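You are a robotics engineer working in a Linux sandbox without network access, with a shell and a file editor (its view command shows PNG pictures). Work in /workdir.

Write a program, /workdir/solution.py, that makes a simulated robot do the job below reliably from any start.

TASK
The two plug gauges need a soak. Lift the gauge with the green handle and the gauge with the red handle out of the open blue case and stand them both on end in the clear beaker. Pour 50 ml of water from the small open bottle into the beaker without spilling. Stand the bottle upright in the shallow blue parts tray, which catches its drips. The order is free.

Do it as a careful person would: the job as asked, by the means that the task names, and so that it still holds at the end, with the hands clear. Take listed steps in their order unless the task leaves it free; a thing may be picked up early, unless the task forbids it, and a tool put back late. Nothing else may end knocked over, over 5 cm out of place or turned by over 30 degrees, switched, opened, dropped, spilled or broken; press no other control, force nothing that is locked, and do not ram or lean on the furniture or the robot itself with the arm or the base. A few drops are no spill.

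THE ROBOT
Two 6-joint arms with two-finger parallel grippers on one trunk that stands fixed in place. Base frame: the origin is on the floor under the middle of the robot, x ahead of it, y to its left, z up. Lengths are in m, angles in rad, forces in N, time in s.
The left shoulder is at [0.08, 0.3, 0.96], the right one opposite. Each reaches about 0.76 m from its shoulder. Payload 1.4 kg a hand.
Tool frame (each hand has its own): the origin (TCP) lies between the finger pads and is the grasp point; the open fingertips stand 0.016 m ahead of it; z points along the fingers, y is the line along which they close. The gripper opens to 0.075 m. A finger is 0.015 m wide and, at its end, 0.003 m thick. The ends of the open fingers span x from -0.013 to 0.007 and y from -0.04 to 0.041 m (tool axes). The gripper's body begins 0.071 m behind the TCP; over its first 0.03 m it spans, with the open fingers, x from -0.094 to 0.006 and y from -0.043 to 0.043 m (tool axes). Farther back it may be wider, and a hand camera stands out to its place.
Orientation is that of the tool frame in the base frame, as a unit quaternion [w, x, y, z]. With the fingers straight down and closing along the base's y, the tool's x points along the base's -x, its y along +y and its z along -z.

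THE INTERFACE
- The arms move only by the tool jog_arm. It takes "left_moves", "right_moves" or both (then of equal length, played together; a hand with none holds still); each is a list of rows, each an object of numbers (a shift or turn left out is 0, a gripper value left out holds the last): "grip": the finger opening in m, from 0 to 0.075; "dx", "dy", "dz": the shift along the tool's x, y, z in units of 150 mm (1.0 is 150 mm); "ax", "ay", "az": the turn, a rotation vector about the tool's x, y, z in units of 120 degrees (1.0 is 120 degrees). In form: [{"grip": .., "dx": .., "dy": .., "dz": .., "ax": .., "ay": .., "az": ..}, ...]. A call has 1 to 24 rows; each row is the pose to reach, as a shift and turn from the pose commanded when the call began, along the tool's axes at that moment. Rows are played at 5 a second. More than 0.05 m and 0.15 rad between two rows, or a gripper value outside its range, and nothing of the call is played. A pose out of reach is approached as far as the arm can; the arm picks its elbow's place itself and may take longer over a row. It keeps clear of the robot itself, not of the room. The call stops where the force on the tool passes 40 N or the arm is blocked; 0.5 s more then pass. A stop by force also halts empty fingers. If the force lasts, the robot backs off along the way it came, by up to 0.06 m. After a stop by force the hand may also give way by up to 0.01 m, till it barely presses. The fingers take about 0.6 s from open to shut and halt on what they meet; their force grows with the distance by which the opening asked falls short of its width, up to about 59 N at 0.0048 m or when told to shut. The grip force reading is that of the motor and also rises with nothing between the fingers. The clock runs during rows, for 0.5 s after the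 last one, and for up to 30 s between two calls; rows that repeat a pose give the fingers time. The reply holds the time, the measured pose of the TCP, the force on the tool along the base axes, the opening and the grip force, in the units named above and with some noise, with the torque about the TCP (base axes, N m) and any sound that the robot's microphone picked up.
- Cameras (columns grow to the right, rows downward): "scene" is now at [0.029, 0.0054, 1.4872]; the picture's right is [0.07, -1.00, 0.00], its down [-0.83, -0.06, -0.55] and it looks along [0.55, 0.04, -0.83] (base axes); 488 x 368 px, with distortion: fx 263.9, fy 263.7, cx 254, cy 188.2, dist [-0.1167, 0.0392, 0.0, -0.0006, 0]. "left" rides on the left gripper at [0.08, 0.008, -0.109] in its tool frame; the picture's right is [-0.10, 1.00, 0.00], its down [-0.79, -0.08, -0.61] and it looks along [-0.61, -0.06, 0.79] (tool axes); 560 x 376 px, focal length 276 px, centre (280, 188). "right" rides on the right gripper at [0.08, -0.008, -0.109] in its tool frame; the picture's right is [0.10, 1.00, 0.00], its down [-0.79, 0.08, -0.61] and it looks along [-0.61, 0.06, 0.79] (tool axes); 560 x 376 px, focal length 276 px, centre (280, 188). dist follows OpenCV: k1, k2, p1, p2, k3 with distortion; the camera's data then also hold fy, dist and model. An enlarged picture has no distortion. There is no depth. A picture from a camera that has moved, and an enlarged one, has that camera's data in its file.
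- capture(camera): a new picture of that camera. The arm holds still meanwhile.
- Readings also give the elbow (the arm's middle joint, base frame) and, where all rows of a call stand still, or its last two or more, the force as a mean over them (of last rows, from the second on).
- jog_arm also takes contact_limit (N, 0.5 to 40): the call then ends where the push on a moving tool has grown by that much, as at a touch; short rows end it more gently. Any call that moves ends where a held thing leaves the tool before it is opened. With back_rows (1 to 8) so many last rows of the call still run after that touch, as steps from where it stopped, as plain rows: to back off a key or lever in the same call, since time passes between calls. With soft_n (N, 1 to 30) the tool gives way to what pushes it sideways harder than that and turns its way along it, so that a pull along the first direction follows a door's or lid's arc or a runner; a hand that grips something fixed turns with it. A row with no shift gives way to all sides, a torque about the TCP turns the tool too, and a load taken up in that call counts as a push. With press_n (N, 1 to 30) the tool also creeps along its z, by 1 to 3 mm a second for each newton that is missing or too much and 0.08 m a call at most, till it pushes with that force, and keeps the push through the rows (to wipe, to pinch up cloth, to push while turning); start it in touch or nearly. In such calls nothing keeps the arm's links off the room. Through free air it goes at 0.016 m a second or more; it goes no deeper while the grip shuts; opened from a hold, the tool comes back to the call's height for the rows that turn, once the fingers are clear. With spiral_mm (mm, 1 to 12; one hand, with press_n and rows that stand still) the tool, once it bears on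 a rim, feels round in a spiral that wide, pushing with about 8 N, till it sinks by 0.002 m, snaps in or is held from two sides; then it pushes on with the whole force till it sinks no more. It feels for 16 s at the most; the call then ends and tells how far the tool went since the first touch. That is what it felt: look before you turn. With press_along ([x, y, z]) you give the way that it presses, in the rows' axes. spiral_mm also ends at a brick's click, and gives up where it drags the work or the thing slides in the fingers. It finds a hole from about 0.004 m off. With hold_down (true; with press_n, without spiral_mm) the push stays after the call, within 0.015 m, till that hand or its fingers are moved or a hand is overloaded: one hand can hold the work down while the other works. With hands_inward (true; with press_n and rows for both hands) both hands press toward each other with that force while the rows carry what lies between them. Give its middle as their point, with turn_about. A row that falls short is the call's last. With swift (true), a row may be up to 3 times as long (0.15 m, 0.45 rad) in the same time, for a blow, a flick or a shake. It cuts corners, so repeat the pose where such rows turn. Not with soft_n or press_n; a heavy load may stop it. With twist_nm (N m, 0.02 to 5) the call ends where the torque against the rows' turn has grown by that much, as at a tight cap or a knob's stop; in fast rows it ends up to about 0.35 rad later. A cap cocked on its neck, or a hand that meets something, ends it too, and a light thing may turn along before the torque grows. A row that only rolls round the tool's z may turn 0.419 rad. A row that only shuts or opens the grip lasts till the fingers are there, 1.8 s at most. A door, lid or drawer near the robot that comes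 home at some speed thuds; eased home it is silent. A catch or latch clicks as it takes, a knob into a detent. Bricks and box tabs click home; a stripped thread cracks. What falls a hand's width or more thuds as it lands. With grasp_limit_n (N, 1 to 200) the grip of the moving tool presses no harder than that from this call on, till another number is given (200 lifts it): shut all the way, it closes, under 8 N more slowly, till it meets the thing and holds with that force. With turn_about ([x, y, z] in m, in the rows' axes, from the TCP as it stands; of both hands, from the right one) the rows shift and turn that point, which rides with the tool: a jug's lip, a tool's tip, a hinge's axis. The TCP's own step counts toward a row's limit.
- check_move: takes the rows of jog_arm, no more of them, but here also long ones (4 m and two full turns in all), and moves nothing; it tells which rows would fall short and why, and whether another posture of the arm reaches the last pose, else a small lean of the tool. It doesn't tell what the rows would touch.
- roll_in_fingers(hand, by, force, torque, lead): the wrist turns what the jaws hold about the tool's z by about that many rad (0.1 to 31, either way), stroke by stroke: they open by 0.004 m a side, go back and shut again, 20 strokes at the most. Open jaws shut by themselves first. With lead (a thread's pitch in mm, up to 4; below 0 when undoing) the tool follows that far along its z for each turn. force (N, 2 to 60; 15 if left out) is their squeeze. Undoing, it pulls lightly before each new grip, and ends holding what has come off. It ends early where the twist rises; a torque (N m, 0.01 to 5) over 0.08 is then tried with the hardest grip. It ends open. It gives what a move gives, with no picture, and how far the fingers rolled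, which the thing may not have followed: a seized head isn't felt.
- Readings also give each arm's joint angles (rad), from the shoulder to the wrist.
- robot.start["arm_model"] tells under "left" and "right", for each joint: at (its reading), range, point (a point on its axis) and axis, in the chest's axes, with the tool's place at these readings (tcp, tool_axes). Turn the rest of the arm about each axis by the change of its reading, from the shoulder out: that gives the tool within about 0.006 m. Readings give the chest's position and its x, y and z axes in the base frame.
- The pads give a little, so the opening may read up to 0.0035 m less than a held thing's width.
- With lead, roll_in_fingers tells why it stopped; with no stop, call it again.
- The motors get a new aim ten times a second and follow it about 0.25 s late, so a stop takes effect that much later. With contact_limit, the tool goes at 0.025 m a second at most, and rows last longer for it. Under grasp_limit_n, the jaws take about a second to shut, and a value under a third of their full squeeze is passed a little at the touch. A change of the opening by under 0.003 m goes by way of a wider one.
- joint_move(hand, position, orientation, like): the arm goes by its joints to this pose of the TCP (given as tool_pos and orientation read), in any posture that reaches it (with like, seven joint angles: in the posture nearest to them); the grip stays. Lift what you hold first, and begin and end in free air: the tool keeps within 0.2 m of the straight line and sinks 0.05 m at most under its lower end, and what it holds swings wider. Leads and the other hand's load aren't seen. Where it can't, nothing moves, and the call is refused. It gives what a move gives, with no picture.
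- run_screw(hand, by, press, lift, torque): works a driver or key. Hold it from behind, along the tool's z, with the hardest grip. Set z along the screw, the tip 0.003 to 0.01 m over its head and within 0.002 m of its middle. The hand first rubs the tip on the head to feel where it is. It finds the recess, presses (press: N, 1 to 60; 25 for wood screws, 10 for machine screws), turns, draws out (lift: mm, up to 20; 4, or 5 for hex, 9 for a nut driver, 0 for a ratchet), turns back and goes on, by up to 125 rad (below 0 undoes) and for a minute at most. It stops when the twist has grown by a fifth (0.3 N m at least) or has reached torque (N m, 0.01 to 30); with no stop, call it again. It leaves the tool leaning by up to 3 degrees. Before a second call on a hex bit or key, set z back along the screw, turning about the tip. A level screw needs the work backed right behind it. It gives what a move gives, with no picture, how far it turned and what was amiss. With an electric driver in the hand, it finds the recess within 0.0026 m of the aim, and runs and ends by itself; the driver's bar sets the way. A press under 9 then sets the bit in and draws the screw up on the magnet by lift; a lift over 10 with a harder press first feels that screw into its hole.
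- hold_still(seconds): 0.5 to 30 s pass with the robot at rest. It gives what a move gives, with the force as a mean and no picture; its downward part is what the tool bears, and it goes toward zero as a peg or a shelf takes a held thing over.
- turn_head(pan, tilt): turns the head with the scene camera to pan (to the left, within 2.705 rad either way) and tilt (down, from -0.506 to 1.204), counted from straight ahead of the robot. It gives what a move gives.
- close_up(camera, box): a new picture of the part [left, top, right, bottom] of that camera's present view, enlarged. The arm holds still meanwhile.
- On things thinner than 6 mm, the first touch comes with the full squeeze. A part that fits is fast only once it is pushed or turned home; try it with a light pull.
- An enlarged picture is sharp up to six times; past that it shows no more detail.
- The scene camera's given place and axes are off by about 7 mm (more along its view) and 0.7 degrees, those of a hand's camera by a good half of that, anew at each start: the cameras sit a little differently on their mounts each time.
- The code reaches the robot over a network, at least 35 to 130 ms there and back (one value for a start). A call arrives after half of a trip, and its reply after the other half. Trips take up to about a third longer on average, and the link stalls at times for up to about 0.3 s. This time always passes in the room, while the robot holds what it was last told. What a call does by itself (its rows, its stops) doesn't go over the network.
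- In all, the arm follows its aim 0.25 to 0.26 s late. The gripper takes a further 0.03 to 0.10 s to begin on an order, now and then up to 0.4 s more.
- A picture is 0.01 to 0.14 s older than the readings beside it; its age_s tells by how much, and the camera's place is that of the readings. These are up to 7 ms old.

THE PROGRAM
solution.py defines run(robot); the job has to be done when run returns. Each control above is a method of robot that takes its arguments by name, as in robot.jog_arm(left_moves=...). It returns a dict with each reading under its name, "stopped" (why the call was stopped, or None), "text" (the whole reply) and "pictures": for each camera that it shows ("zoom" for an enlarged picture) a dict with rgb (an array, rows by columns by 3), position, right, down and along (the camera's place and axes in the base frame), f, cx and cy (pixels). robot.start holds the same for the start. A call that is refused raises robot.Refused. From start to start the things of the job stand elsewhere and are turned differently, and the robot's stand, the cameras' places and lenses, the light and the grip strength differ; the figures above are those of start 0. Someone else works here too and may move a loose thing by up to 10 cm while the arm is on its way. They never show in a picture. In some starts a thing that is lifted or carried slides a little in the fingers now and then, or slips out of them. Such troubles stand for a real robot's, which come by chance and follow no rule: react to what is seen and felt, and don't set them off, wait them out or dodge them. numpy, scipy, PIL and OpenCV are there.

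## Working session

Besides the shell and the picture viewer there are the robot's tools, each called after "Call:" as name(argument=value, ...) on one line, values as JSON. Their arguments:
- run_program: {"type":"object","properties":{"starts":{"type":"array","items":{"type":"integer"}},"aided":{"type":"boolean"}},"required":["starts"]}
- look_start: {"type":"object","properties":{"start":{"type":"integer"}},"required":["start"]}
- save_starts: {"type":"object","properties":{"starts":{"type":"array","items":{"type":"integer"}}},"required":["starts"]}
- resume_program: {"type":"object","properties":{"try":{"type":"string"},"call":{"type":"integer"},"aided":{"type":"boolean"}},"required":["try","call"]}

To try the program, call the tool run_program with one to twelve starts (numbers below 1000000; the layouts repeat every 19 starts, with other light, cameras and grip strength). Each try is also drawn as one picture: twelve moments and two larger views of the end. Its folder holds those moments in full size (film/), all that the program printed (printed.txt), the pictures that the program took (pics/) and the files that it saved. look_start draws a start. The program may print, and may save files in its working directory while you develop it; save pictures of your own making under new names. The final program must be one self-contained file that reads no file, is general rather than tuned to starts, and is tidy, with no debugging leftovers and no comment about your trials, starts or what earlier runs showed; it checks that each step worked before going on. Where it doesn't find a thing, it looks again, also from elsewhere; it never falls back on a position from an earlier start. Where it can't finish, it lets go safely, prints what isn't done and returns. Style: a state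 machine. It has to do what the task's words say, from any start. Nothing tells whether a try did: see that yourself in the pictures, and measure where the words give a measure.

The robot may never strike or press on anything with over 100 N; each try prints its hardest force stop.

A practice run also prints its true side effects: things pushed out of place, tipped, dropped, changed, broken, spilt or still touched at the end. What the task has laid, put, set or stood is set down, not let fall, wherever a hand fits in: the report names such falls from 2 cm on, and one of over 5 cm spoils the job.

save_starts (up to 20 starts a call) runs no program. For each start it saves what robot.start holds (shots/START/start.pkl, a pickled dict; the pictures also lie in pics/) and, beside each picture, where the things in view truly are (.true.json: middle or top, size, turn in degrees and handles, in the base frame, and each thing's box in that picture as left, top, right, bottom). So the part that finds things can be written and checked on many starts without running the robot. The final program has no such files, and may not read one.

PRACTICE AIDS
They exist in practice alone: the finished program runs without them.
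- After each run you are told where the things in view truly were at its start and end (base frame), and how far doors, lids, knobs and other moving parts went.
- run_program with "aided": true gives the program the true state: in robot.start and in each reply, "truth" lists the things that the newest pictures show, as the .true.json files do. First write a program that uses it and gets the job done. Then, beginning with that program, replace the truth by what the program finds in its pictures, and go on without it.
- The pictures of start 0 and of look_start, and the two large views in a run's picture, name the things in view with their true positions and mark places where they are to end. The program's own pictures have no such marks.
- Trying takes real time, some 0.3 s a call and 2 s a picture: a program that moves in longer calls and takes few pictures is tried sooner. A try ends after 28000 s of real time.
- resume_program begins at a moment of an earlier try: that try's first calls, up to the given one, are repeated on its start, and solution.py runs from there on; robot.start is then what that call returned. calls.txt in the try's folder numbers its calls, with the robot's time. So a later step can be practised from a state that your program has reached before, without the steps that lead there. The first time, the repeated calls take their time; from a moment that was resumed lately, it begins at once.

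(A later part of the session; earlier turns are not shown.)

```bash
cd /workdir && cat src/p3_find.py | head -420
```

```text
# ------------------------------------------------------------------------------------------------------------ things

def corners(size, pose=Pose(np.zeros(3), np.eye(3))):
    return placed(np.array(list(itertools.product((-0.5, 0.5), repeat=3))) * size, pose)


def standing(point, yaw=0.0, z=BENCH_Z):
    return Pose(np.array([point[0], point[1], z]), turn_about(UP, yaw))


def on_bench(points):
    (x0, x1), (y0, y1) = WORK_AREA
    return (x0 < points[..., 0]) & (points[..., 0] < x1) & (y0 < points[..., 1]) & (points[..., 1] < y1)


def flat_box(view, pixels, z):
    """Middle, length, width and heading of a patch that lies level at a height."""
    points = view.at_height(cv2.convexHull(pixels)[:, 0], z)
    (x, y), (a, b), angle = cv2.minAreaRect(points[:, :2].astype(np.float32))
    return np.array([x, y, z]), max(a, b), min(a, b), angle + (90 if a < b else 0)


def best_fit(fits):
    return max(fits, key=lambda fit: fit.share, default=Fit(None, 0.0))


def best_of(fits, least):
    """The pose of the best fit, or None if even that is poor."""
    best = best_fit(fits)
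    return best.pose if best.share >= least else None


# Models. The bottle, the beaker, the tray and the case have their origin in the middle of their foot, with z up; x points
# to the case's hinge and the beaker's spout. A gauge has its origin in the middle of its handle, with x toward the steel.
TRAY = corners(TRAY_SIZE) + [0, 0, TRAY_SIZE[2] / 2]
CASE_BOX = Pose(np.array([0, 0, CASE_SIZE[2] / 2]), np.eye(3))
CASE_LID = Pose(np.array([0.087, 0, 0.091]), turn_about([0, 1, 0], LID_OPEN - 90))
HANDLE = np.array([(end * HANDLE_LENGTH / 2, y, z) for end in (-1, 1) for y, z, _ in circle(HANDLE_FLATS / 3 ** 0.5, 0, 6)])


def find_tray(view, case):
    red, green, blue = cv2.split(np.log(cv2.GaussianBlur(view.rgb, (0, 0), 0.6) + 8))
    light = green - np.median(green)
    tint = np.clip(np.minimum.reduce([(green - red) / 0.12 - 0.35, (blue - green) / 0.05 + 2.5, light / 0.3 + 1]), 0, 1)
    fits = []
    for patch in blobs(tint > 0.5, 3):
        middle, length, width, yaw = flat_box(view, patch, BENCH_Z + TRAY_SIZE[2] / 2)
        if on_bench(middle) and 0.1 < length < 0.2 and 0.07 < width < 0.15 and flat_distance(middle, case.p) > 0.1:
            fits += [fit_outline(view, tint, silhouette(TRAY), standing(middle, yaw + extra), (0.02, 0.02, 0, 0, 0, 0.3), (6, 3))
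                     for extra in (0, 90)]
    return best_of(fits, 0.55)


def find_case(view):
    paint, outline = view.paint("case"), silhouette(corners(CASE_SIZE, CASE_BOX), corners(LID_SIZE, CASE_LID))
    for patch in blobs(paint > 0.5, 3)[:3]:
        middle = view.at_height(patch.mean(axis=0), BENCH_Z + 0.05)
        if on_bench(middle) and len(patch) * view.pixel_size(middle) ** 2 > 0.012:
            guesses = [standing(middle - 0.04 * level(yaw), yaw) for yaw in range(0, 360, 30)]
            return best_of((fit_outline(view, paint, outline, guess, (0.03, 0.03, 0, 0, 0, 0.3), (12, 6, 3))
                            for guess in guesses), 0.4)
    return None


def label_outline(view, pose):
    """The outline of the side of the bottle's label that faces the camera."""
    eye = relative(view.pose.p, pose)
    half = math.degrees(math.acos(min(BOTTLE_RADIUS / math.hypot(*eye[:2]), 0.9)))
    arc = np.array([BOTTLE_RADIUS * level(heading_of(eye) + a) for a in np.linspace(-half, half, 25)])
    return traced(view, pose, np.r_[arc + LABEL_SPAN[0] * UP, arc[::-1] + LABEL_SPAN[1] * UP])


def spot_bottles(view):
    """Places where a label's colour shows in a wide view."""
    patches = blobs(view.paint("faint label") > 0.5, 5)
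    places = [(view.at_height(p.mean(axis=0), BENCH_Z + np.mean(LABEL_SPAN)), len(p)) for p in patches]
    return [standing(p + 0.01 * unit(p * [1, 1, 0])) for p, area in places if on_bench(p) and area * view.pixel_size(p) ** 2 > 2e-4]


def fit_standing_bottle(view, guess):
    return fit_outline(view, view.paint("label"), label_outline, guess, (0.02, 0.02, 0, 0, 0, 0), (24, 12, 6, 3))


def aimed_at(view, pose, point, patch):
    """A pose swung about the camera till a point of the model shows in the middle of a patch."""
    low, high = patch.min(axis=0), patch.max(axis=0)
    swing = turn_between(placed(point, pose) - view.pose.p, view.rays((low + high) / 2))
    return Pose(view.pose.p + swing @ (pose.p - view.pose.p), swing @ pose.R)


def fit_near_bottle(view, guess, within):
    """The bottle in a hand's view, where its label shows within some distance of the guess."""
    paint, middle = view.paint("label"), np.array([0, 0, np.mean(LABEL_SPAN)])
    size = view.pixel_size(placed(middle, guess))
    guesses = [aimed_at(view, guess, middle, patch) for patch in blobs(paint > 0.5, 5) if len(patch) * size ** 2 > 4e-4]
    return best_of((fit_outline(view, paint, label_outline, g, (0.02, 0.02, 0.02, 0.015, 0.015, 0), (16, 10, 6, 3))
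                    for g in guesses if np.linalg.norm(g.p - guess.p) < within), 0.45)


def fit_held_bottle(view, guess):
    paint = view.paint("label")
    return max((fit_outline(view, paint, label_outline, shifted(guess, slid * guess.R[:, 2]), (0.003, 0.003, 0.012, 0, 0, 0),
                            (20, 10, 5, 3)) for slid in (0, -0.012)), key=lambda fit: fit.share)


def steel_first(view, pose):
    """A gauge's pose with x toward the end where the shiny steel shows."""
    shade = view.shade()
    strip = np.array([[(HANDLE_LENGTH / 2 + x, y, 0) for y in np.linspace(-0.007, 0.007, 15)] for x in np.linspace(0.007, 0.019, 7)])
    ways = [pose, Pose(pose.p, pose.R @ turn_about(UP, 180))]
    return max(ways, key=lambda way: np.median(np.abs(np.diff(view.sample(shade, placed(strip, way)), 2)).mean(axis=1)))


def spot_gauges(view, colour):
    """Poses of the patches that could be a gauge's handle lying down."""
    boxes = [flat_box(view, patch, BENCH_Z + 0.01) for patch in blobs(view.paint(colour) > 0.5, 2)]
    return [Pose(middle, turn_about(UP, yaw)) for middle, length, width, yaw in boxes
            if on_bench(middle) and 0.025 < length < 0.085 and width < 0.032]


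def fit_lying_gauge(view, colour, guess):
    return fit_outline(view, view.paint(colour), silhouette(HANDLE), guess, (0.01, 0.01, 0, 0, 0, 0.1), (12, 6, 3, 3))


def band_outline(band, arc=180):
    """The outline of a level band, within some degrees of its side that is far from the camera."""
    inner, outer, height = band

    def outline(view, pose):
        marks = np.concatenate([traced(view, pose, circle(radius, height, 120), 60) * [1, 1, 1, side, side]
                                for radius, side in ((inner, -1), (outer, 1))])
        away = unit(-relative(view.pose.p, pose)[:2])
        return marks[marks[:, :2] @ away >= np.hypot(*marks[:, :2].T) * math.cos(math.radians(arc))]
    return outline


def rim_outline(view, pose):
    """The outline of the round bead along the beaker's rim and spout."""
    inner, outer, height = RIM
    spout = SPOUT_LENGTH * np.clip(1 - np.abs((np.arange(0, 360, 3) + 180) % 360 - 180) / SPOUT_ARC, 0, 1) ** 1.5
    marks = traced(view, pose, circle((inner + outer) / 2 + spout, height, 120), 60)
    across = (outer - inner) / 2 * marks[:, 3:] @ view.pose.R[:, :2].T @ pose.R
    return np.concatenate([np.c_[marks[:, :3] + side * across, side * marks[:, 3:]] for side in (-1, 1)])


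def ring_scores(view, band, places):
    """How well a dark band shows where `places` puts the points of a beaker, for each of its many choices."""
    inner, outer, height = band
    size = view.pixel_size(np.median(places(height * UP[None]), axis=0)[0])
    width = 2 * int(0.004 / size) + 3
    dark = np.minimum(cv2.morphologyEx(view.shade(0.5), cv2.MORPH_BLACKHAT, np.ones((width, width))), 0.3)
    dark = cv2.GaussianBlur(dark, (0, 0), 0.0008 / size)
    on, *off = (view.sample(dark, places(circle((inner + outer) / 2 + beside, height, 24))).mean(axis=1)
                for beside in (0, -0.007, 0.007))
    return on - np.mean(off, axis=0)


def spot_beakers(view):
    """The likeliest places of the beaker in a wide view: it shows as a dark ring in its foot and a dark rim."""
    grid = np.stack(np.meshgrid(*(np.arange(*span, 0.003) for span in WORK_AREA), [BENCH_Z]), axis=-1).reshape(-1, 3)
    scores = ring_scores(view, FOOT_RING, lambda points: grid[:, None] + points)
    grid, scores = grid[np.argsort(scores)[-1500:]], np.sort(scores)[-1500:]
    scores += ring_scores(view, RIM, lambda points: grid[:, None] + points)
    places = []
    for place in grid[np.argsort(-scores)]:
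        if len(places) < 3 and all(flat_distance(place, other) > 0.03 for other in places):
            places.append(place)
    return [standing(place) for place in places]


def refit_rim(view, guess):
    """The beaker as its rim shows it from afar, from a close guess."""
    pose, share = fit_outline(view, -view.shade(), rim_outline, guess, (0.008, 0.008, 0.008, 0, 0, 0.3), (7, 4, 3), 0.12)
    middle = view.at_height(view.project(pose.p + RIM[2] * UP), BENCH_Z + RIM[2])
    return Fit(standing(middle, heading_of(pose.R[:, 0])), share)


def fit_rim(view, guess):
    place = fit_outline(view, -view.shade(), band_outline(RIM), guess, (0.01, 0.01, 0, 0, 0, 0), (14, 7), 0.12).pose.p
    return best_fit(refit_rim(view, standing(place, yaw)) for yaw in range(0, 360, 30))


def refraction(view, beaker):
    """How far the beaker's foot ring seems to shift, away from the camera, for each ml of water."""
    sight = unit(beaker.p - view.pose.p)
    sine = math.hypot(*sight[:2])
    slope = math.tan(math.asin(sine)) - math.tan(math.asin(sine / WATER_INDEX))
    return unit(sight * [1, 1, 0]) * slope * 1e-6 / (math.pi * BEAKER_BORE ** 2)


def fit_foot_ring(view, guess):
    """The foot ring as it seems to lie, without its near side, which water may hide."""
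    return fit_outline(view, -view.shade(), band_outline(FOOT_RING, 125), guess, (0.004, 0.004, 0, 0, 0, 0), (9, 5, 3, 3), 0.08)


def spot_near_beaker(view, guess, band, degrees):
    """The guess swung about a hand's camera, by some degrees at most, till a band of the beaker meets the picture's."""
    angles = np.radians(np.linspace(-degrees, degrees, 75))
    swings = Rotation.from_rotvec([view.pose.R @ (a, b, 0) for a in angles for b in angles]).as_matrix()
    eye = view.pose.p
    scores = ring_scores(view, band, lambda points: eye + (placed(points, guess) - eye) @ swings.transpose(0, 2, 1))
    swing = swings[np.argmax(scores)]
    return Pose(eye + swing @ (guess.p - eye), swing @ guess.R)


def fit_near_rim(view, beaker, sight, within):
    """The beaker as the near side of its rim shows it to a hand just over it.

    The beaker is known to lie on a line of sight through the guess, within some distance. The search is by random
    tries, which narrow in on the best ones; a try shifts the rim in three ways and tilts it in two.
    """
    top, radius, bead = standing(beaker.p, z=BENCH_Z + RIM[2]), (RIM[0] + RIM[1]) / 2, (RIM[1] - RIM[0]) / 2
    across = unit(np.cross(sight, top.p - view.pose.p))
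    ways, span = np.array([np.cross(across, unit(sight)), across, unit(sight)]), np.array([0.001, 0.006, within, 0.1, 0.1])
    marks = traced(view, top, circle(radius, 0, 120), 70)
    near = marks[:, :2] @ unit((view.pose.p - top.p)[:2]) / radius
    marks = np.r_[marks[near > -0.4] * [1, 1, 1, -1, -1], marks[(near > -0.4) & (near < 0.8)]]
    points, outward = marks[:, :3], marks[:, 3:] @ view.pose.R[:, :2].T
    random = np.random.default_rng(0)
    tries = random.uniform(-1, 1, (15000, 5)) * span
    for blur, scatter in ((0.0006, 0.15), (0.0004, 0.07), (0.0003, 0.03), (0.0002, 0)):
        shade = view.shade(blur / view.pixel_size(top.p))
        middles, tilts = top.p + tries[:, :3] @ ways, Rotation.from_rotvec(tries[:, 3:] @ np.eye(2, 3)).as_matrix()
        light, dark = (view.sample(shade, middles[:, None] + (points + off * outward) @ tilts.transpose(0, 2, 1))
                       for off in (bead + 0.0003 + blur, bead - 0.0003 - blur))
        scores = np.clip((light - dark) / 0.3, -0.6, 1).mean(axis=1) - 0.01 * ((tries / span) ** 2).sum(axis=1)
        best = np.argsort(-scores)[:30]
        tries = np.repeat(tries[best], 100, axis=0) + scatter * random.normal(0, (0.007, 0.008, 0.01, 0.15, 0.15), (3000, 5))
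    return Fit(Pose(middles[best[0]] - RIM[2] * tilts[best[0], :, 2], tilts[best[0]]), scores[best[0]])


def fit_near_foot(view, guess):
    """The dry beaker in a hand's view. Seen flatly through the glass, its foot ring seems a little smaller."""
    scale = min(1 - 0.0026 * (angle_between(view.pose.p - guess.p, guess.R[:, 2]) - 43), 1)
    band = np.multiply(FOOT_RING, scale)
    return fit_outline(view, -view.shade(1.0), band_outline(band), guess, (0.015, 0.015, 0.015, 0.05, 0.05, 0), (10, 6, 4, 4), 0.08)


def fit_near_gauge(view, colour, guess, within):
    """A lying gauge in a hand's view, where its handle shows within some distance of the guess."""
    paint, size, fits = view.paint(colour), view.pixel_size(guess.p), []
    for patch in blobs(paint > 0.5, 3):
        middle, length, width, yaw = flat_box(view, patch, guess.p[2])
        if 2e-4 < len(patch) * size ** 2 < 2e-3 and flat_distance(middle, guess.p) < within:
            yaw += 180 * (level(yaw) @ guess.R[:, 0] < 0)
            pose = aimed_at(view, Pose(guess.p, turn_about(UP, yaw)), np.zeros(3), patch)
            fits.append(fit_outline(view, paint, silhouette(HANDLE), pose, (0.015, 0.015, 0.015, 0.2, 0.04, 0.1), (14, 8, 4, 3)))
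    return best_of(fits, 0.6)


def fit_fingertips(views, gaps, tool):
    """The tool's pose as the fingertips show it in two views that differ only in the gap."""
    tips = [np.array([(x, side * (gap / 2 + y), z - TIP_ROUNDING) for z, edge, thick in FINGER[:4]
                      for x in (edge, FINGER_BACK) for y in (0, thick)]) for side in (-1, 1) for gap in gaps]

    def outline(view, pose):
        marks = silhouette(*tips)(view, pose)
        return marks[marks[:, 2] > -0.02]
    change = views[0].shade() - views[1].shade()
    change = np.abs(change - np.median(change))
    guesses = [shifted(tool, tool.R @ (x, y, 0)) for x in (-0.006, 0, 0.006) for y in (-0.005, 0, 0.005)]
    return best_of((fit_outline(views[0], change, outline, guess, (0.005, 0.005, 0.005, 0, 0, 0), (10, 6, 3, 2), 0.15)
                    for guess in guesses), 0.4)


def fit_held_gauge(view, colour, guess):
    paint = view.paint(colour)
    return max((fit_outline(view, paint, silhouette(HANDLE), shifted(guess, slid * guess.R[:, 0]),
                            (0.006, 0, 0.001, 0, 0.02, 0), (16, 8, 4, 3)) for slid in (0, 0.008, -0.008)), key=lambda fit: fit.share)


def spot_held_gauge(bare, view, colour, guess):
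    """The shift across the line of sight that brings a held gauge to where it shows, or None if it is hidden.

    It shows as a change from the bare view: a coloured handle that ends in lighter steel.
    """
    rays = view.rays(np.dstack(np.meshgrid(*map(np.arange, view.size))))
    before = np.dstack([bare.sample(channel, view.pose.p + rays) for channel in cv2.split(bare.rgb)])
    change = cv2.GaussianBlur(np.log((view.rgb + 8) / (before + 8)), (0, 0), 1.2)
    change = np.minimum(np.abs(change - np.median(change, axis=(0, 1))).max(axis=2) / 0.3, 1)
    joint, down = placed([HANDLE_LENGTH / 2, 0, 0], guess), guess.R[:, 0]
    side, sight = unit(np.cross(down, joint - view.pose.p)), turn_between(UP, joint - view.pose.p)
    shifts = np.array(list(itertools.product(np.arange(-0.04, 0.04, 0.0008), repeat=2))) @ sight[:, :2].T

    def mean(image, alongs, besides):
        points = [joint + along * down + beside * side for along, beside in itertools.product(alongs, besides)]
        return view.sample(image, shifts[:, None] + points).mean(axis=1)

    handle, steel = (np.linspace(-0.02, -0.004, 4), (-0.005, 0, 0.005)), (np.linspace(0.009, 0.027, 5), (-0.003, 0, 0.003))
    around = (handle[0], (-0.0095, 0.0095)), (steel[0], (-0.0075, 0.0075)), ((0.035, 0.039), steel[1])
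    paint, shade = view.paint(colour), view.shade(1.2)
    scores = mean(change, *handle) + mean(change, *steel) - 2 * np.mean([mean(change, *part) for part in around], axis=0)
    scores += mean(paint, *handle) - mean(paint, *steel) + np.clip(mean(shade, *steel) - mean(shade, *handle), 0, 0.7)
    return shifts[np.argmax(scores)] if scores.max() > 2.2 else None


def find_standing_gauge(view, colour, beaker, likely_foot):
    """The pose of a gauge that stands on the beaker's floor, if its handle shows there."""
    paint = cv2.GaussianBlur(view.paint(colour), (0, 0), 0.003 / view.pixel_size(beaker.p))
    feet = np.concatenate([circle(radius, BEAKER_FLOOR + 0.002, 1 + int(radius / 0.0005)) for radius in np.arange(0, 0.029, 0.004)])
    tops = np.r_[circle(BEAKER_BORE - 0.007, 0, 48), circle(0.016, 0, 24), circle(0.006, 0, 8)]
    feet, tops = np.repeat(feet, len(tops), axis=0), np.tile(tops, (len(feet), 1))
    tops[:, 2] = feet[:, 2] + np.sqrt(GAUGE_LENGTH ** 2 - ((tops - feet)[:, :2] ** 2).sum(axis=1))
    down = (feet - tops) / GAUGE_LENGTH
    on, off = (view.sample(paint, beaker.p + tops[:, None] + down[:, None] * np.array(marks)[:, None]).mean(axis=1)
               for marks in (np.linspace(0.002, HANDLE_LENGTH - 0.002, 8), [-0.011, HANDLE_LENGTH + 0.011]))
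    best = np.argmax(on - 0.4 * off + 2 * np.hypot(*tops[:, :2].T) - 4 * np.hypot(*(feet - likely_foot)[:, :2].T))
    if on[best] - 0.4 * off[best] < 0.45:
        return None
    return Pose(beaker.p + tops[best] + down[best] * HANDLE_LENGTH / 2, turn_between([1, 0, 0], down[best]))
```

```bash
cd /workdir && cat src/p4_plan.py
```

```text
# ------------------------------------------------------------------------------------------------------------- plans

BOTTLE = np.concatenate([circle(radius, z, 12) for radius, z in
                         [(BOTTLE_RADIUS, z) for z in np.linspace(0, 0.1, 9)] + [(0.019, 0.112), (0.014, 0.123), (0.012, 0.14)]])
GAUGE = np.array([(x, y, z) for x in np.linspace(0, GAUGE_LENGTH, 11) - HANDLE_LENGTH / 2
                  for y, z, _ in circle(HANDLE_RADIUS if x < HANDLE_LENGTH / 2 else STEEL_RADIUS, 0, 6)])
GAUGE_FOOT = np.array([GAUGE_LENGTH - HANDLE_LENGTH / 2, 0, 0])
CARRY_Z, HOVER, GRIP_HEIGHT = BENCH_Z + 0.125, 0.035, 0.083
BOTTLE_GAP, SEARCH_GAP, PICK_GAP, RELEASE_GAP = 0.047, 0.045, 0.029, 0.019
LEAST_BOTTLE_GAP, LEAST_GAUGE_GAP = 0.035, 0.008
DROPS = (0.009, 0.013, 0.016, 0.019)  # heights over the floor at which a gauge may be let go, if the fingers need room


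class Layout:
    """Where the things stand on the bench; None for one that is not there."""

    def __init__(self):
        self.case = self.tray = self.bottle = self.beaker = None

    def obstacles(self, *without):
        found = Obstacles()
        if "bench" not in without:
            found.add_box(standing((1.3, 0), z=BENCH_Z - 0.1), (2, 3, 0.2))
        edge = max([CONTROLS_Y] + [pose.p[1] + 0.08 for pose in vars(self).values() if pose is not None])
        found.add_box(standing((1.3, edge + 0.5)), (2, 1, 0.22))
        if self.case is not None:
            found.add_box(composed(self.case, CASE_LID), LID_SIZE)
            for middle, size in CASE_WALLS:
                found.add_box(composed(self.case, Pose(np.array(middle), np.eye(3))), size)
        if self.tray is not None and "tray" not in without:
            found.add_box(shifted(self.tray, TRAY_SIZE[2] / 2 * UP), TRAY_SIZE)
        if self.bottle is not None and "bottle" not in without:
            found.add_cylinder(self.bottle.p, BOTTLE_RADIUS, BOTTLE_HEIGHT)
        if self.beaker is not None and "beaker" not in without:
            found.add_cylinder(self.beaker.p, BEAKER_RADIUS + 0.002, BEAKER_HEIGHT)
        return found

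    def marks(self):
        """For each thing, points round a part that shows it well, and by how many pixels it may shift unheeded."""
        parts = {"case": (corners(CASE_SIZE, CASE_BOX), 3), "tray": (TRAY, 2), "beaker": (circle(0.032), 0),
                 "bottle": (np.r_[circle(0.028, 0.045), circle(0.028, 0.095)], 2)}
        return {name: (placed(parts[name][0], pose), parts[name][1]) for name, pose in vars(self).items() if pose is not None}

    def bottle_in_tray(self):
        room = np.array(TRAY_SIZE[:2]) / 2 - BOTTLE_RADIUS
        return self.bottle is not None and (np.abs(relative(self.bottle.p, self.tray)[:2]) < room).all()

    def support_z(self, point):
        """The height of what a thing at this place lies on."""
        for thing, size, floor in ((self.case, CASE_SIZE, CASE_FLOOR), (self.tray, TRAY_SIZE, TRAY_FLOOR)):
            if thing is not None and (np.abs(relative(point, thing)[:2]) < np.array(size[:2]) / 2).all():
                return BENCH_Z + floor
        return BENCH_Z


def least_room(obstacles, body, *poses):
    return obstacles.clearance(np.concatenate([placed(body, pose) for pose in poses]))


def best_reachable(arm, options, worth=0.01):
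    """The best plan of options (score, poses, plan), where ample reach is `worth` so much; None if none is in reach."""
    best, best_score = None, -math.inf
    for score, poses, plan in sorted(options, key=lambda option: -option[0]):
        if score <= best_score:
            break
        ease = arm.ease(*poses)
        if ease > 0.05 and score - worth * (1 - ease) > best_score:
            best, best_score = plan, score - worth * (1 - ease)
    return best


def sight_room(eye, target, points):
    """How far a body stays from a line of sight; negative if it is in the way."""
    across = (points - eye) @ turn_between(UP, target - eye)[:, :2]
    return -cv2.pointPolygonTest(cv2.convexHull(1000 * across.astype(np.float32)), (0, 0), True) / 1000


def plan_bottle_grip(arm, layout):
    """Poses to see the bottle from above, to see it from close by, and to grip it."""
    obstacles, body, options = layout.obstacles("bottle"), gripper_points(WIDE_OPEN), []
    for pitch, swing in itertools.product((20, 24, 28, 33, 38), range(-70, 71, 10)):
        heading = arm.bearing(layout.bottle.p) + swing
        R, back = pointing(heading, pitch), -level(heading)
        grip = Pose(layout.bottle.p + GRIP_HEIGHT * UP + 0.005 * R[:, 2], R)
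        near = shifted(grip, 0.065 * back + 0.012 * UP)
        high = Pose(grip.p + 0.11 * back + 0.12 * UP, pointing(heading, pitch + 10))
        room = least_room(obstacles, body, near, shifted(grip, 0.03 * back), grip)
        if room > 0.004:
            score = min(room, 0.022) - 1e-4 * abs(swing) - 6e-4 * pitch
            options.append((score, (high, near, grip, shifted(grip, 0.14 * UP)), (high, near, grip)))
    return best_reachable(arm, options)


def upright_axes(axis, heading):
    """Tool axes along a heading in which a direction of the tool frame points up."""
    R = pointing(heading, 30)
    return turn_between(R @ axis, UP) @ R


def bottle_at(held, foot, heading):
    R = upright_axes(held.R[:, 2], heading)
    return Pose(foot - R @ held.p, R)


def plan_bottle_stand(arm, layout, held, place, eye):
    """The heading to set the bottle down with, so that the hand hides little of the place."""
    obstacles, body, options = layout.obstacles(), gripper_points(WIDE_OPEN), []
    for heading in arm.bearing(place) + np.arange(-70, 71, 10):
        down = bottle_at(held, place, heading)
        high, away = shifted(down, (CARRY_Z - place[2]) * UP), shifted(down, 0.02 * UP - 0.055 * level(heading))
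        room = least_room(obstacles, body, down, away)
        if room > 0.002:
            score = min(room, 0.02) + 0.1 * min(sight_room(eye, place, placed(body, high)), 0.06) - 2e-5 * abs(heading + 20)
            options.append((score, (high, down, away), heading))
    return best_reachable(arm, options)


class PourPath:
    """Tool poses that tip the bottle toward a heading while its lip comes over the beaker."""

    TILTS = np.array([0, 20, 40, 55, 70, 80, 90, 105])
    BACKS = np.array([0.09, 0.066, 0.04, 0.02, 0.006, 0.006, 0.006, 0.006])

    def __init__(self, held, beaker, toward, skew):
        self.held, self.beaker, self.toward, self.skew = held, beaker, toward, skew
        self.body = np.r_[gripper_points(BOTTLE_GAP), placed(BOTTLE, held)]
        self.lifts = []
        for tilt in self.TILTS:
            points = placed(self.body, self.at(tilt, 0)) - beaker.p
            over = np.hypot(*points[:, :2].T) < BEAKER_RADIUS + (0.014 if tilt > 55 else 0.028)
            clear = BEAKER_HEIGHT - points[over, 2].min(initial=1) + (0.012 if tilt > 55 else 0.025)
            self.lifts.append(max(clear, (CARRY_Z - BENCH_Z + BOTTLE_HEIGHT - BEAKER_HEIGHT) * (1 - tilt / 90)))

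    def at(self, tilt, lift=None):
        lift = np.interp(tilt, self.TILTS, self.lifts) if lift is None else lift
        upright, way = upright_axes(self.held.R[:, 2], self.toward + self.skew), level(self.toward)
        lip = placed(BOTTLE_HEIGHT * UP, self.held) + MOUTH_RADIUS * way @ upright
        R = turn_about(level(self.toward + 90), tilt) @ upright
        return Pose(self.beaker.p + (BEAKER_HEIGHT + lift) * UP - np.interp(tilt, self.TILTS, self.BACKS) * way - R @ lip, R)

    def holding(self, held):
        return PourPath(held, self.beaker, self.toward, self.skew)

    def between(self, first, last):
        return [self.at(tilt) for tilt in np.linspace(first, last, 2 + int(abs(last - first) / 4))[1:]]


def plan_pour(arm, layout, held, eye):
    """A way to pour that keeps clear of things and lets the head camera see the beaker's foot."""
    obstacles, options = layout.obstacles("beaker"), []
    for toward, skew in itertools.product(range(-170, -59, 10), (45, 60, 75)):
        path = PourPath(held, layout.beaker, toward, skew)
        poses = [path.at(tilt) for tilt in (0, 20, 40, 55, 80, 97)]
        room, q = least_room(obstacles, path.body, *poses), arm.kinematics.solve(path.at(90))
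        if room > 0.01 and q is not None:
            parts = arm.limbs(q) + [placed(path.body, pose) for pose in poses[-2:]]
            sight = min(sight_room(eye, layout.beaker.p + 0.025 * level(0), part) for part in parts)
            score = min(room, 0.03) + 2 * min(sight, 0.015) - 0.3 * np.interp(90, path.TILTS, path.lifts)
            options.append((score - 5e-5 * abs(toward + 130) - 2e-4 * abs(skew - 60), poses, path))
    return best_reachable(arm, options, 0.025)


# How a lying gauge is gripped: at which place along it, and with which arguments of `over_gauge`.
Style = namedtuple("Style", "place slant lean side")


def over_gauge(heading, slant, lean, side):
    """Tool axes for a lying gauge: the fingers slant toward its steel end, and side 1 has the camera at that end."""
    along = level(heading)
    R = pointing(heading, 90 - slant) @ turn_about(UP, 180 * (side > 0))
    return turn_about(along, lean) @ R


def gauge_grip(layout, gauge, style):
    """The pose in which the fingertips rest on the support beside a lying gauge."""
    place, slant, lean, side = style
    R = over_gauge(heading_of(gauge.R[:, 0]), slant, lean, side)
    point = placed([place, 0, 0], gauge)
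    return Pose(standing(point, z=layout.support_z(point)).p - R @ [FINGER[0, 1], 0, FINGER[0, 0]], R)


def end_styles(slant):
    return [Style(0.0025 - HANDLE_LENGTH / 2, slant, lean, 1) for lean in (0, -8, 8, -15, 15)]


MIDDLE_STYLES = [Style(*s) for s in itertools.product((0.005, 0.02), (0, -12, 12), (0, -8, 8, -16, 16, -24, 24), (1, -1))]


def grip_options(layout, gauge, styles):
    obstacles, options = layout.obstacles("bench"), []
    body, open_body = gripper_points(PICK_GAP), gripper_points(SEARCH_GAP)
    for style in styles:
        grip = gauge_grip(layout, gauge, style)
        hover = shifted(grip, HOVER * UP)
        room = min(least_room(obstacles, body, grip), least_room(obstacles, open_body, hover))
        if room > 0.001:
            options.append((min(room, 0.012) - 3e-4 * abs(style.lean) - 1e-4 * abs(style.slant), (hover, grip), style))
    return options


def plan_turning_places(arm, layout, view, slant):
    """Poses on plain, free bench in which a gauge can be gripped by the end of its handle, best first."""
    shade = view.shade(1.0)
    rough = np.hypot(*np.gradient(shade))
    light = np.median(view.sample(shade, circle(0.06) + layout.beaker.p))
    obstacles, places = layout.obstacles("bench"), []
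    for x, y in itertools.product(np.arange(0.38, 0.57, 0.02), np.arange(-0.48, 0.0, 0.03)):
        patch = np.concatenate([circle(radius, BENCH_Z, 24) for radius in (0.01, 0.025, 0.04, 0.055)]) + [x, y, 0]
        if view.shows(patch).all() and np.sort(view.sample(rough, patch))[-4] < 0.07 and view.sample(shade, patch).min() > light - 0.7:
            if obstacles.clearance(patch + 0.01 * UP) > 0.02:
                places += [(math.hypot(x - 0.44, y + 0.28) + 1e-3 * abs(heading - 100), standing((x, y), heading, BENCH_Z + 0.007))
                           for heading in (80, 100, 120)]
    for _, gauge in sorted(places, key=lambda place: place[0]):
        if best_reachable(arm, grip_options(layout, gauge, end_styles(slant)[:1])):
            yield gauge


def plan_gauge_lay(arm, layout, view, held, next_slant):
    """The tool pose that lays the held gauge on the best turning place within reach."""
    slant, side = math.degrees(math.asin(held.R[2, 0])), held.R[0, 0]
    for place in plan_turning_places(arm, layout, view, next_slant):
        options = []
        for lean in (0, -8, 8):
            R = over_gauge(heading_of(place.R[:, 0]), slant, lean, side)
            down = Pose(place.p - R @ held.p, R)
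            options.append((-abs(lean), (shifted(down, HOVER * UP), down), down))
        down = best_reachable(arm, options)
        if down is not None:
            return down
    return None


def plan_above(arm, layout, pose):
    """A reachable pose higher up from which the arm can go straight to a pose."""
    obstacles, body, options = layout.obstacles(), gripper_points(SEARCH_GAP), []
    for lift, tip in itertools.product((0.1, 0.07, 0.04), (0, 10, 20, 30)):
        high = Pose(pose.p + lift * UP, turn_about(level(arm.bearing(pose.p) - 90), tip) @ pose.R)
        if least_room(obstacles, body, high) > 0.015:
            options.append((lift - 0.002 * tip, (high, pose), high))
    return best_reachable(arm, options) or pose


def room_in_beaker(points):
    """The least distance from the wall, for sets of points that are meant to be in or over the beaker."""
    inside = BEAKER_BORE - np.hypot(points[..., 0], points[..., 1])
    return np.maximum(inside, 0.8 * (points[..., 2] - BEAKER_HEIGHT)).min(axis=-1)


def room_from_gauge(gauge, points):
    x, y, z = np.moveaxis(relative(points, gauge), -1, 0)
    across = np.hypot(y, z) - np.where(x < HANDLE_LENGTH / 2, HANDLE_RADIUS, STEEL_RADIUS)
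    return depth_out(np.stack([across, -HANDLE_LENGTH / 2 - x], axis=-1)).min(axis=-1)


def foot_at(held, place, R):
    """The tool pose that brings the held gauge's steel end to a place."""
    return Pose(place - R @ placed(GAUGE_FOOT, held), R)


def in_beaker(held, spot, R):
    """The tool pose with the gauge over a spot in the beaker in which the hand's camera sees the rim best."""
    pose = foot_at(held, spot, R)
    eye = BENCH_Z + BEAKER_HEIGHT + 0.06 * math.tan(math.asin(-R[2, 2]) - 0.07)
    return shifted(pose, (eye - placed(HAND_CAMERA, pose)[2]) * UP)


# Tool poses with the gauge over the beaker, a little way in where there is most room, over its spot, and going down there.
Stand = namedtuple("Stand", "score high entry middle way_down")


def plan_gauge_stand(arm, layout, held, standing_gauges, eye, reserve):
    """How to lower the held gauge upright into the beaker, in the head's sight and with reach in reserve.

    The first gauge goes to the far side, which leaves room for the second.
    """
    beaker, obstacles, body, options = layout.beaker.p, layout.obstacles("beaker"), gripper_points(RELEASE_GAP), []
    inner = np.r_[body[(body[:, 2] > -0.04) & (body[:, 0] > -0.012)], placed(GAUGE, held)] - placed(GAUGE_FOOT, held)
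    spots = np.array(list(itertools.product(np.arange(-0.014, 0.021, 0.002), np.arange(-0.015, 0.016, 0.003), DROPS)))
    bearing = arm.bearing(beaker)
    for swing, lean in itertools.product((0, 12, 25, 40), (0, 3, -3, -6, -10)):
        heading = max(bearing - 10, heading_of(beaker - eye) + 30) + swing
        R, flatter, half_flatter = (turn_about(level(heading + 90), lean - less) @ upright_axes(-held.R[:, 0], heading)
                                    for less in (0, 12, 5))
        feet = spots @ turn_about(UP, heading).T + BEAKER_FLOOR * UP
        points = feet[:, None] + np.r_[inner @ R.T, circle(STEEL_RADIUS, -0.008, 6)]
        room = np.min([room_in_beaker(points), *(room_from_gauge(other, beaker + points) for other in standing_gauges)], axis=0)
        scores = np.interp(room, (-0.03, 0.004, 0.0075, 0.03), (-0.06, 0.008, 0.0115, 0.014))
        scores -= np.interp(spots[:, 2], DROPS, (0, 0.001, 0.003, 0.0065)) + np.interp(abs(lean), (0, 3, 10), (0, 0.0015, 0.009))
        scores -= 0 if standing_gauges else 0.5 * np.hypot(spots[:, 0] - 0.016, spots[:, 1])
        best = np.argmax(scores)
        spot = beaker + feet[best]
        down, roomy = foot_at(held, spot, R), spot if standing_gauges else beaker
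        around = least_room(obstacles, body, down)
        if room[best] < 0.001 or around < 0.004:
            continue
        way_down = [shifted(down, height * UP) for height in (0.024, 0.012, 0)]
        for cost, over, within in ((0, R, R), (0.0002, flatter, R), (0.0005, flatter, half_flatter)):
            high = foot_at(held, standing(roomy, z=BENCH_Z + BEAKER_HEIGHT + 0.028).p, over)
            score = scores[best] + 0.4 * min(around, 0.016) - 2e-5 * abs(swing - 12) - cost
            plan = Stand(score, high, in_beaker(held, roomy, within), in_beaker(held, spot, within), way_down)
            options.append((score, [shifted(pose, reserve * level(bearing)) for pose in (way_down[0], plan.middle, high)], plan))
    return best_reachable(arm, options, 0.003)


def plan_slant(arm, layout, standing_gauges, eye):
    """The slant of the fingers to a gauge with which it is best stood in the beaker."""
    def score(slant):
        gauge = standing((0, 0), z=BENCH_Z + 0.007)
        held = seen_from(gauge_grip(Layout(), gauge, end_styles(slant)[0]), gauge)
        plan = plan_gauge_stand(arm, layout, held, standing_gauges, eye, 0.012)
        return -1 if plan is None else plan.score
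    return max((22, 26, 30, 34), key=score)
```

```bash
cd /workdir && sed -n 1,330p src/p5_job.py
```

```text
# ----------------------------------------------------------------------------------------------------------- the job

WANTED_ML, ML_TOLERANCE, ML_PER_DEGREE = 50, 4, 7
GAUGE_COLOURS = ("red", "green")
HEAD_POSES = [(0.15, 0.9), (-0.2, 0.8), (0.45, 1.0)]
BEAKER_HULL = np.r_[circle(0.05, -0.015), circle(0.05, 0.11)]
BOTTLE_HULL = corners((0.11, 0.11, 0.14)) + 0.07 * UP
OVER_BEAKER = np.r_[circle(0.04, 0.07), circle(0.04, 0.19)]
GAUGE_HULL = corners((0.16, 0.12, 0.02))
MOST_SETBACKS = 6

# A first look at the beaker in one place, against which later water levels are read.
Reference = namedtuple("Reference", "rim ring ml")


class Job:
    """The state machine. Each state is a method that returns the next state; a Setback leads to `recover`."""

    def __init__(self, robot):
        self.link = Link(robot)
        self.left, self.right = Arm(self.link, "left"), Arm(self.link, "right")
        self.head, self.head_pose = Camera(self.link, "scene"), None
        self.layout, self.bare_view, self.alarms = Layout(), None, {}
        self.task, self.setbacks = "look round", Counter()
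        self.ml, self.reference, self.dry_tilt, self.path = 0.0, None, 73, None
        self.held_bottle = self.bottle_home = None
        self.held_gauge = self.colour = self.gauge = self.slant = None
        self.standing, self.feet, self.bare_close_up = {}, {}, None
        self.error_at_beaker, self.way_down, self.way_out = NO_ERROR, [], []

    @property
    def eye(self):
        return self.head.wide.pose.p

    def run(self):
        state = self.get_ready
        while state is not None:
            try:
                state = state()
            except Setback as setback:
                print(f"Setback in '{self.task}': {setback}")
                self.setbacks[self.task] += 1
                state = self.recover if self.setbacks["look round"] < MOST_SETBACKS else self.finish

    # States that look round and choose.

    def get_ready(self):
        """Lift the hands, and learn from the fingertips how each hand's camera sits."""
        for arm, y in ((self.left, 0.3), (self.right, -0.3)):
            way = [Pose(np.array([x, y, z]), pointing(0, 75)) for x, z in ((0.27, 1.0), (0.33, 1.06))]
            arm.move(*way[int(arm.pose.p[2] > 1):], grip=0.06)
            for _ in range(2):
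                gaps, views = [], []
                for gap in (0.06, 0.02):
                    arm.set_gap(gap)
                    gaps.append(arm.gap)
                    views.append(arm.camera.look())
                seen = fit_fingertips(views, gaps, arm.pose)
                if seen is not None and np.linalg.norm(seen.p - arm.pose.p) < 0.015:
                    arm.camera.misfit -= relative(seen.p, arm.pose)
                    break
                arm.move(shifted(arm.goal, [0.04, -0.2 * y, 0.01]))
        return self.survey

    def survey(self):
        """With the hands out of the way, find the things and look into the beaker."""
        self.task, found = "look round", Layout()
        self.park(self.left, self.right)
        for camera, view in self.views():
            lacking = self.find_things(camera, view, found)
            if not lacking:
                break
        if lacking:
            raise Setback("not found: " + ", ".join(lacking))
        self.layout = found
        self.park(self.left, self.right)
        self.inspect_beaker()
        self.setbacks["look round"] = 0
        return self.choose

    def choose(self):
        """Take up the first part of the job that is still to do."""
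        todo = [task for task in self.unfinished() if self.setbacks[task] < MOST_SETBACKS]
        if not todo:
            return self.finish
        self.task = todo[0]
        if "gauge" not in self.task:
            if self.held_bottle is None:
                return self.grip_bottle
            return self.tip_bottle if self.task == "pour" else self.stand_bottle
        if self.held_gauge is not None:
            by_end = abs(placed([-HANDLE_LENGTH / 2, 0, 0], self.held_gauge)[0]) < 0.014
            return self.carry_gauge if by_end and self.colour in self.task else self.lay_gauge
        self.colour = next(colour for colour in GAUGE_COLOURS if colour in self.task)
        return self.seek_gauge

    def recover(self):
        """After a setback, stop any pouring, see what the hands still hold and look round afresh."""
        self.task = "look round"
        if self.path is not None:
            self.right_bottle()
        self.leave_beaker()
        self.link.wait(0.5)
        if self.held_bottle is not None and self.left.gap < LEAST_BOTTLE_GAP:
            self.held_bottle = None
        if self.held_gauge is not None and self.right.gap < LEAST_GAUGE_GAP:
            self.held_gauge = None
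        return self.survey

    def finish(self):
        """Set down what is still held, clear the hands and tell how things stand."""
        self.task = "let go"
        steps = [(self.held_bottle is not None, lambda: self.set_bottle_down(self.bottle_home)),
                 (self.held_gauge is not None, self.lay_gauge),
                 (True, lambda: self.let_go(self.left)), (True, lambda: self.let_go(self.right))]
        for needed, step in steps:
            try:
                if needed:
                    step()
            except Setback as setback:
                print(f"Setback in '{self.task}': {setback}")
        undone = self.unfinished()
        print(f"{self.ml:.0f} ml are in the beaker.", f"Not done: {', '.join(undone)}." if undone else "The job is done.")

    # States of the bottle.

    def grip_bottle(self):
        arm = self.left
        arm.error = NO_ERROR
        plan = plan_bottle_grip(arm, self.layout)
        if plan is None:
            raise Setback("no way to the bottle is clear")
        high, near, grip = plan
        arm.travel(high, self.layout.obstacles(), grip=WIDE_OPEN)
        self.glance()
        if fit_near_bottle(arm.camera.look(), self.layout.bottle, 0.05) is None:
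            raise Setback("the bottle is not where it was")
        bottle, way = self.layout.bottle, np.zeros(3)
        for _ in range(3):
            arm.move(shifted(near, way))
            arm.settle()
            bottle = fit_near_bottle(arm.camera.look(), bottle, 0.04)
            if bottle is None:
                raise Setback("the bottle is not where it was")
            last, way = way, placed(GRIP_HEIGHT * UP, bottle) - placed(GRIP_HEIGHT * UP, self.layout.bottle)
            if np.linalg.norm(way - last) < 0.008:
                break
        arm.move(shifted(grip, way), step=0.012)
        arm.squeeze(35)
        if not 0.043 < arm.gap < 0.052:
            arm.set_gap(WIDE_OPEN)
            raise Setback("the fingers missed the bottle")
        self.held_bottle, self.bottle_home = seen_from(grip, self.layout.bottle), self.layout.bottle.p
        self.layout.bottle = None
        arm.move(shifted(arm.goal, 0.04 * UP), step=0.012)
        self.check_bottle()
        self.lift_bottle()
        return self.choose

    def tip_bottle(self):
        """Bring the bottle's lip over the beaker, tipped nearly as far as where water comes."""
        arm = self.left
        path = plan_pour(arm, self.layout, self.held_bottle, self.eye)
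        if path is None:
            raise Setback("no way to pour is clear")
        arm.move(path.at(0))
        self.glance()
        self.check_bottle()
        self.path = path.holding(self.held_bottle)
        arm.move(*self.path.between(0, 55), swing=0.07)
        arm.settle()
        if self.ml < 5:
            guess = spot_near_beaker(arm.camera.look(), self.layout.beaker, FOOT_RING, 11)
            fit = fit_near_foot(arm.camera.close_up(placed(circle(0.045), guess)), guess)
            if not self.correct(arm, fit, 0.04):
                raise Setback("the hand's camera does not see the beaker where it was")
        self.check_bottle()
        self.path = path.holding(self.held_bottle)
        arm.move(*self.path.between(55, self.dry_tilt), swing=0.04)
        arm.settle()
        self.glance()
        return self.pour

    def pour(self):
        """Tip the bottle farther little by little, and read the level each time the water has come to rest."""
        hull, tilt = placed(BEAKER_HULL, self.layout.beaker), self.dry_tilt
        start_ml, start_ring = self.ml, self.ring_place(self.head.close_up(hull))
        while self.ml < WANTED_ML - 1.5:
            if tilt > 103:
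                raise Setback("no more water comes")
            if self.check_bottle():
                self.path = self.path.holding(self.held_bottle)
            tilt += float(np.clip(0.75 * (WANTED_ML - self.ml) / ML_PER_DEGREE, 0.4, 2))
            self.dry_tilt = max(tilt - 6, self.dry_tilt)
            self.left.move(self.path.at(tilt))
            for pause in (2.5, 2, 2, 2, 2):
                self.link.wait(pause)
                view = self.head.close_up(hull)
                last, self.ml = self.ml, start_ml + self.ml_between(view, start_ring, self.ring_place(view))
                if abs(self.ml - last) < 1 + 0.05 * (WANTED_ML - self.ml) or min(self.ml, last) > WANTED_ML:
                    break
        return self.right_bottle

    def right_bottle(self):
        """Tip the bottle back the way it came."""
        path, self.path = self.path, None
        tilt = angle_between(self.left.goal.R @ path.held.R[:, 2], UP)
        self.left.move(*path.between(tilt, 0), swing=0.07)
        return self.survey

    def stand_bottle(self):
        self.set_bottle_down(self.layout.tray.p + TRAY_FLOOR * UP)
        return self.survey

    # States of the gauges.

    def seek_gauge(self):
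        for camera, view in self.views():
            for guess in spot_gauges(view, self.colour):
                if flat_distance(guess.p, self.layout.beaker.p) > 0.045:
                    close = camera.close_up(placed(GAUGE_HULL, guess))
                    z = self.layout.support_z(guess.p) + HANDLE_FLATS / 2
                    found = best_of((fit_lying_gauge(close, self.colour, standing(g.p, heading_of(g.R[:, 0]), z))
                                     for g in spot_gauges(close, self.colour)), 0.45)
                    if found is not None:
                        self.gauge = steel_first(close, found)
                        self.slant = plan_slant(self.right, self.layout, self.standing.values(), self.eye)
                        return self.grip_gauge
        raise Setback(f"the {self.colour} gauge is not to be seen")

    def grip_gauge(self):
        """Grip the lying gauge by the end of its handle, or else by its middle to lay it down where that can be done."""
        arm, gauge = self.right, self.gauge
        arm.error = NO_ERROR
        at_end = best_reachable(arm, grip_options(self.layout, gauge, end_styles(self.slant)))
        style = at_end or best_reachable(arm, grip_options(self.layout, gauge, MIDDLE_STYLES))
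        if style is None:
            raise Setback("no way to the gauge is clear")
        hover = shifted(gauge_grip(self.layout, gauge, style), HOVER * UP)
        if flat_distance(arm.pose.p, hover.p) > 0.1:
            arm.travel(plan_above(arm, self.layout, hover), self.layout.obstacles(), grip=SEARCH_GAP)
            self.glance()
            arm.move(hover)
        else:
            arm.travel(hover, self.layout.obstacles(), grip=SEARCH_GAP)
        for _ in range(3):
            arm.settle()
            seen = fit_near_gauge(arm.camera.look(), self.colour, gauge, 0.04)
            if seen is None or angle_between(seen.R[:, 0], self.gauge.R[:, 0]) > 25:
                raise Setback("the gauge is not where it was")
            gauge = standing(seen.p, heading_of(seen.R[:, 0]), gauge.p[2])
            grip = gauge_grip(self.layout, gauge, style)
            arm.move(shifted(grip, HOVER * UP))
            last, hover = hover, arm.goal
            if np.linalg.norm(hover.p - last.p) < 0.007:
                break
        arm.move(shifted(grip, 0.012 * UP), step=0.012, grip=PICK_GAP)
        if not arm.lower_till_touch(0.04):
            raise Setback("the fingertips met nothing")
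        arm.squeeze(45)
        if not 0.0105 < arm.gap < 0.0165:
            arm.set_gap(PICK_GAP)
            raise Setback("the fingers missed the gauge's handle")
        lying = standing(gauge.p, heading_of(gauge.R[:, 0]), self.layout.support_z(gauge.p) + 0.007)
        self.held_gauge = seen_from(grip, Pose(lying.p, lying.R @ turn_about([1, 0, 0], 90 + style.lean)))
        self.held_gauge.p[1] = 0
        self.feet[self.colour] = np.zeros(3)
        arm.move(shifted(grip, HOVER * UP), step=0.012)
        self.check_gauge()
        return self.carry_gauge if at_end else self.lay_gauge

    def lay_gauge(self):
        """Lay the held gauge on free bench, turned so that the end of its handle can be gripped."""
        arm = self.right
        arm.error = NO_ERROR
        down = plan_gauge_lay(arm, self.layout, self.bare_view, self.held_gauge, self.slant)
        if down is None:
            raise Setback("no free place to lay the gauge down")
        arm.rise(BENCH_Z + 0.08)
        high = plan_above(arm, self.layout, shifted(down, HOVER * UP))
        arm.travel(high, self.layout.obstacles(), placed(GAUGE, self.held_gauge))
        self.check_gauge()
        self.glance()
        arm.move(shifted(down, 0.015 * UP))
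        if not arm.lower_till_touch(0.04):
            raise Setback("the gauge met nothing")
        arm.move(shifted(arm.goal, 0.003 * UP))
        lying = composed(arm.pose, self.held_gauge)
        arm.set_gap(PICK_GAP)
        self.held_gauge, self.gauge = None, standing(lying.p, heading_of(lying.R[:, 0]), BENCH_Z + HANDLE_FLATS / 2)
        arm.move(shifted(down, HOVER * UP), step=0.012)
        return self.grip_gauge if self.colour in self.task else self.survey

    def carry_gauge(self):
        """Carry the gauge to over the beaker, and lower its steel end a little way in."""
        arm = self.right
        arm.error = self.error_at_beaker
        plan = self.plan_stand(0.004)
        if plan is None:
            return self.grip_anew
        arm.rise(BENCH_Z + 0.08)
        arm.travel(plan.high, self.layout.obstacles(), placed(GAUGE, self.held_gauge))
        self.check_gauge()
        self.sight_gauge()
        plan = self.plan_stand(0.002)
        if plan is None:
            return self.grip_anew
        arm.creep(plan.high)
        self.sight_gauge()
        self.way_out = [plan.entry, plan.high]
        arm.creep(plan.high, plan.entry)
        return self.aim_gauge

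    def aim_gauge(self):
        """Learn from the beaker's rim exactly where the hand is, and bring the gauge over its spot."""
        arm, entry = self.right, self.way_out[0]
        for height in (0.012, -0.012, None):
            self.check_gauge()
            if self.sight_rim(0.03):
                break
            if height is None:
                raise Setback("the hand's camera does not see the beaker's rim")
            arm.creep(shifted(entry, height * UP))
        for _ in range(3):
            plan = self.plan_stand(0.002)
            if plan is None:
                return self.grip_anew
            arm.creep(shifted(plan.middle, 0.006 * UP), plan.middle)
```

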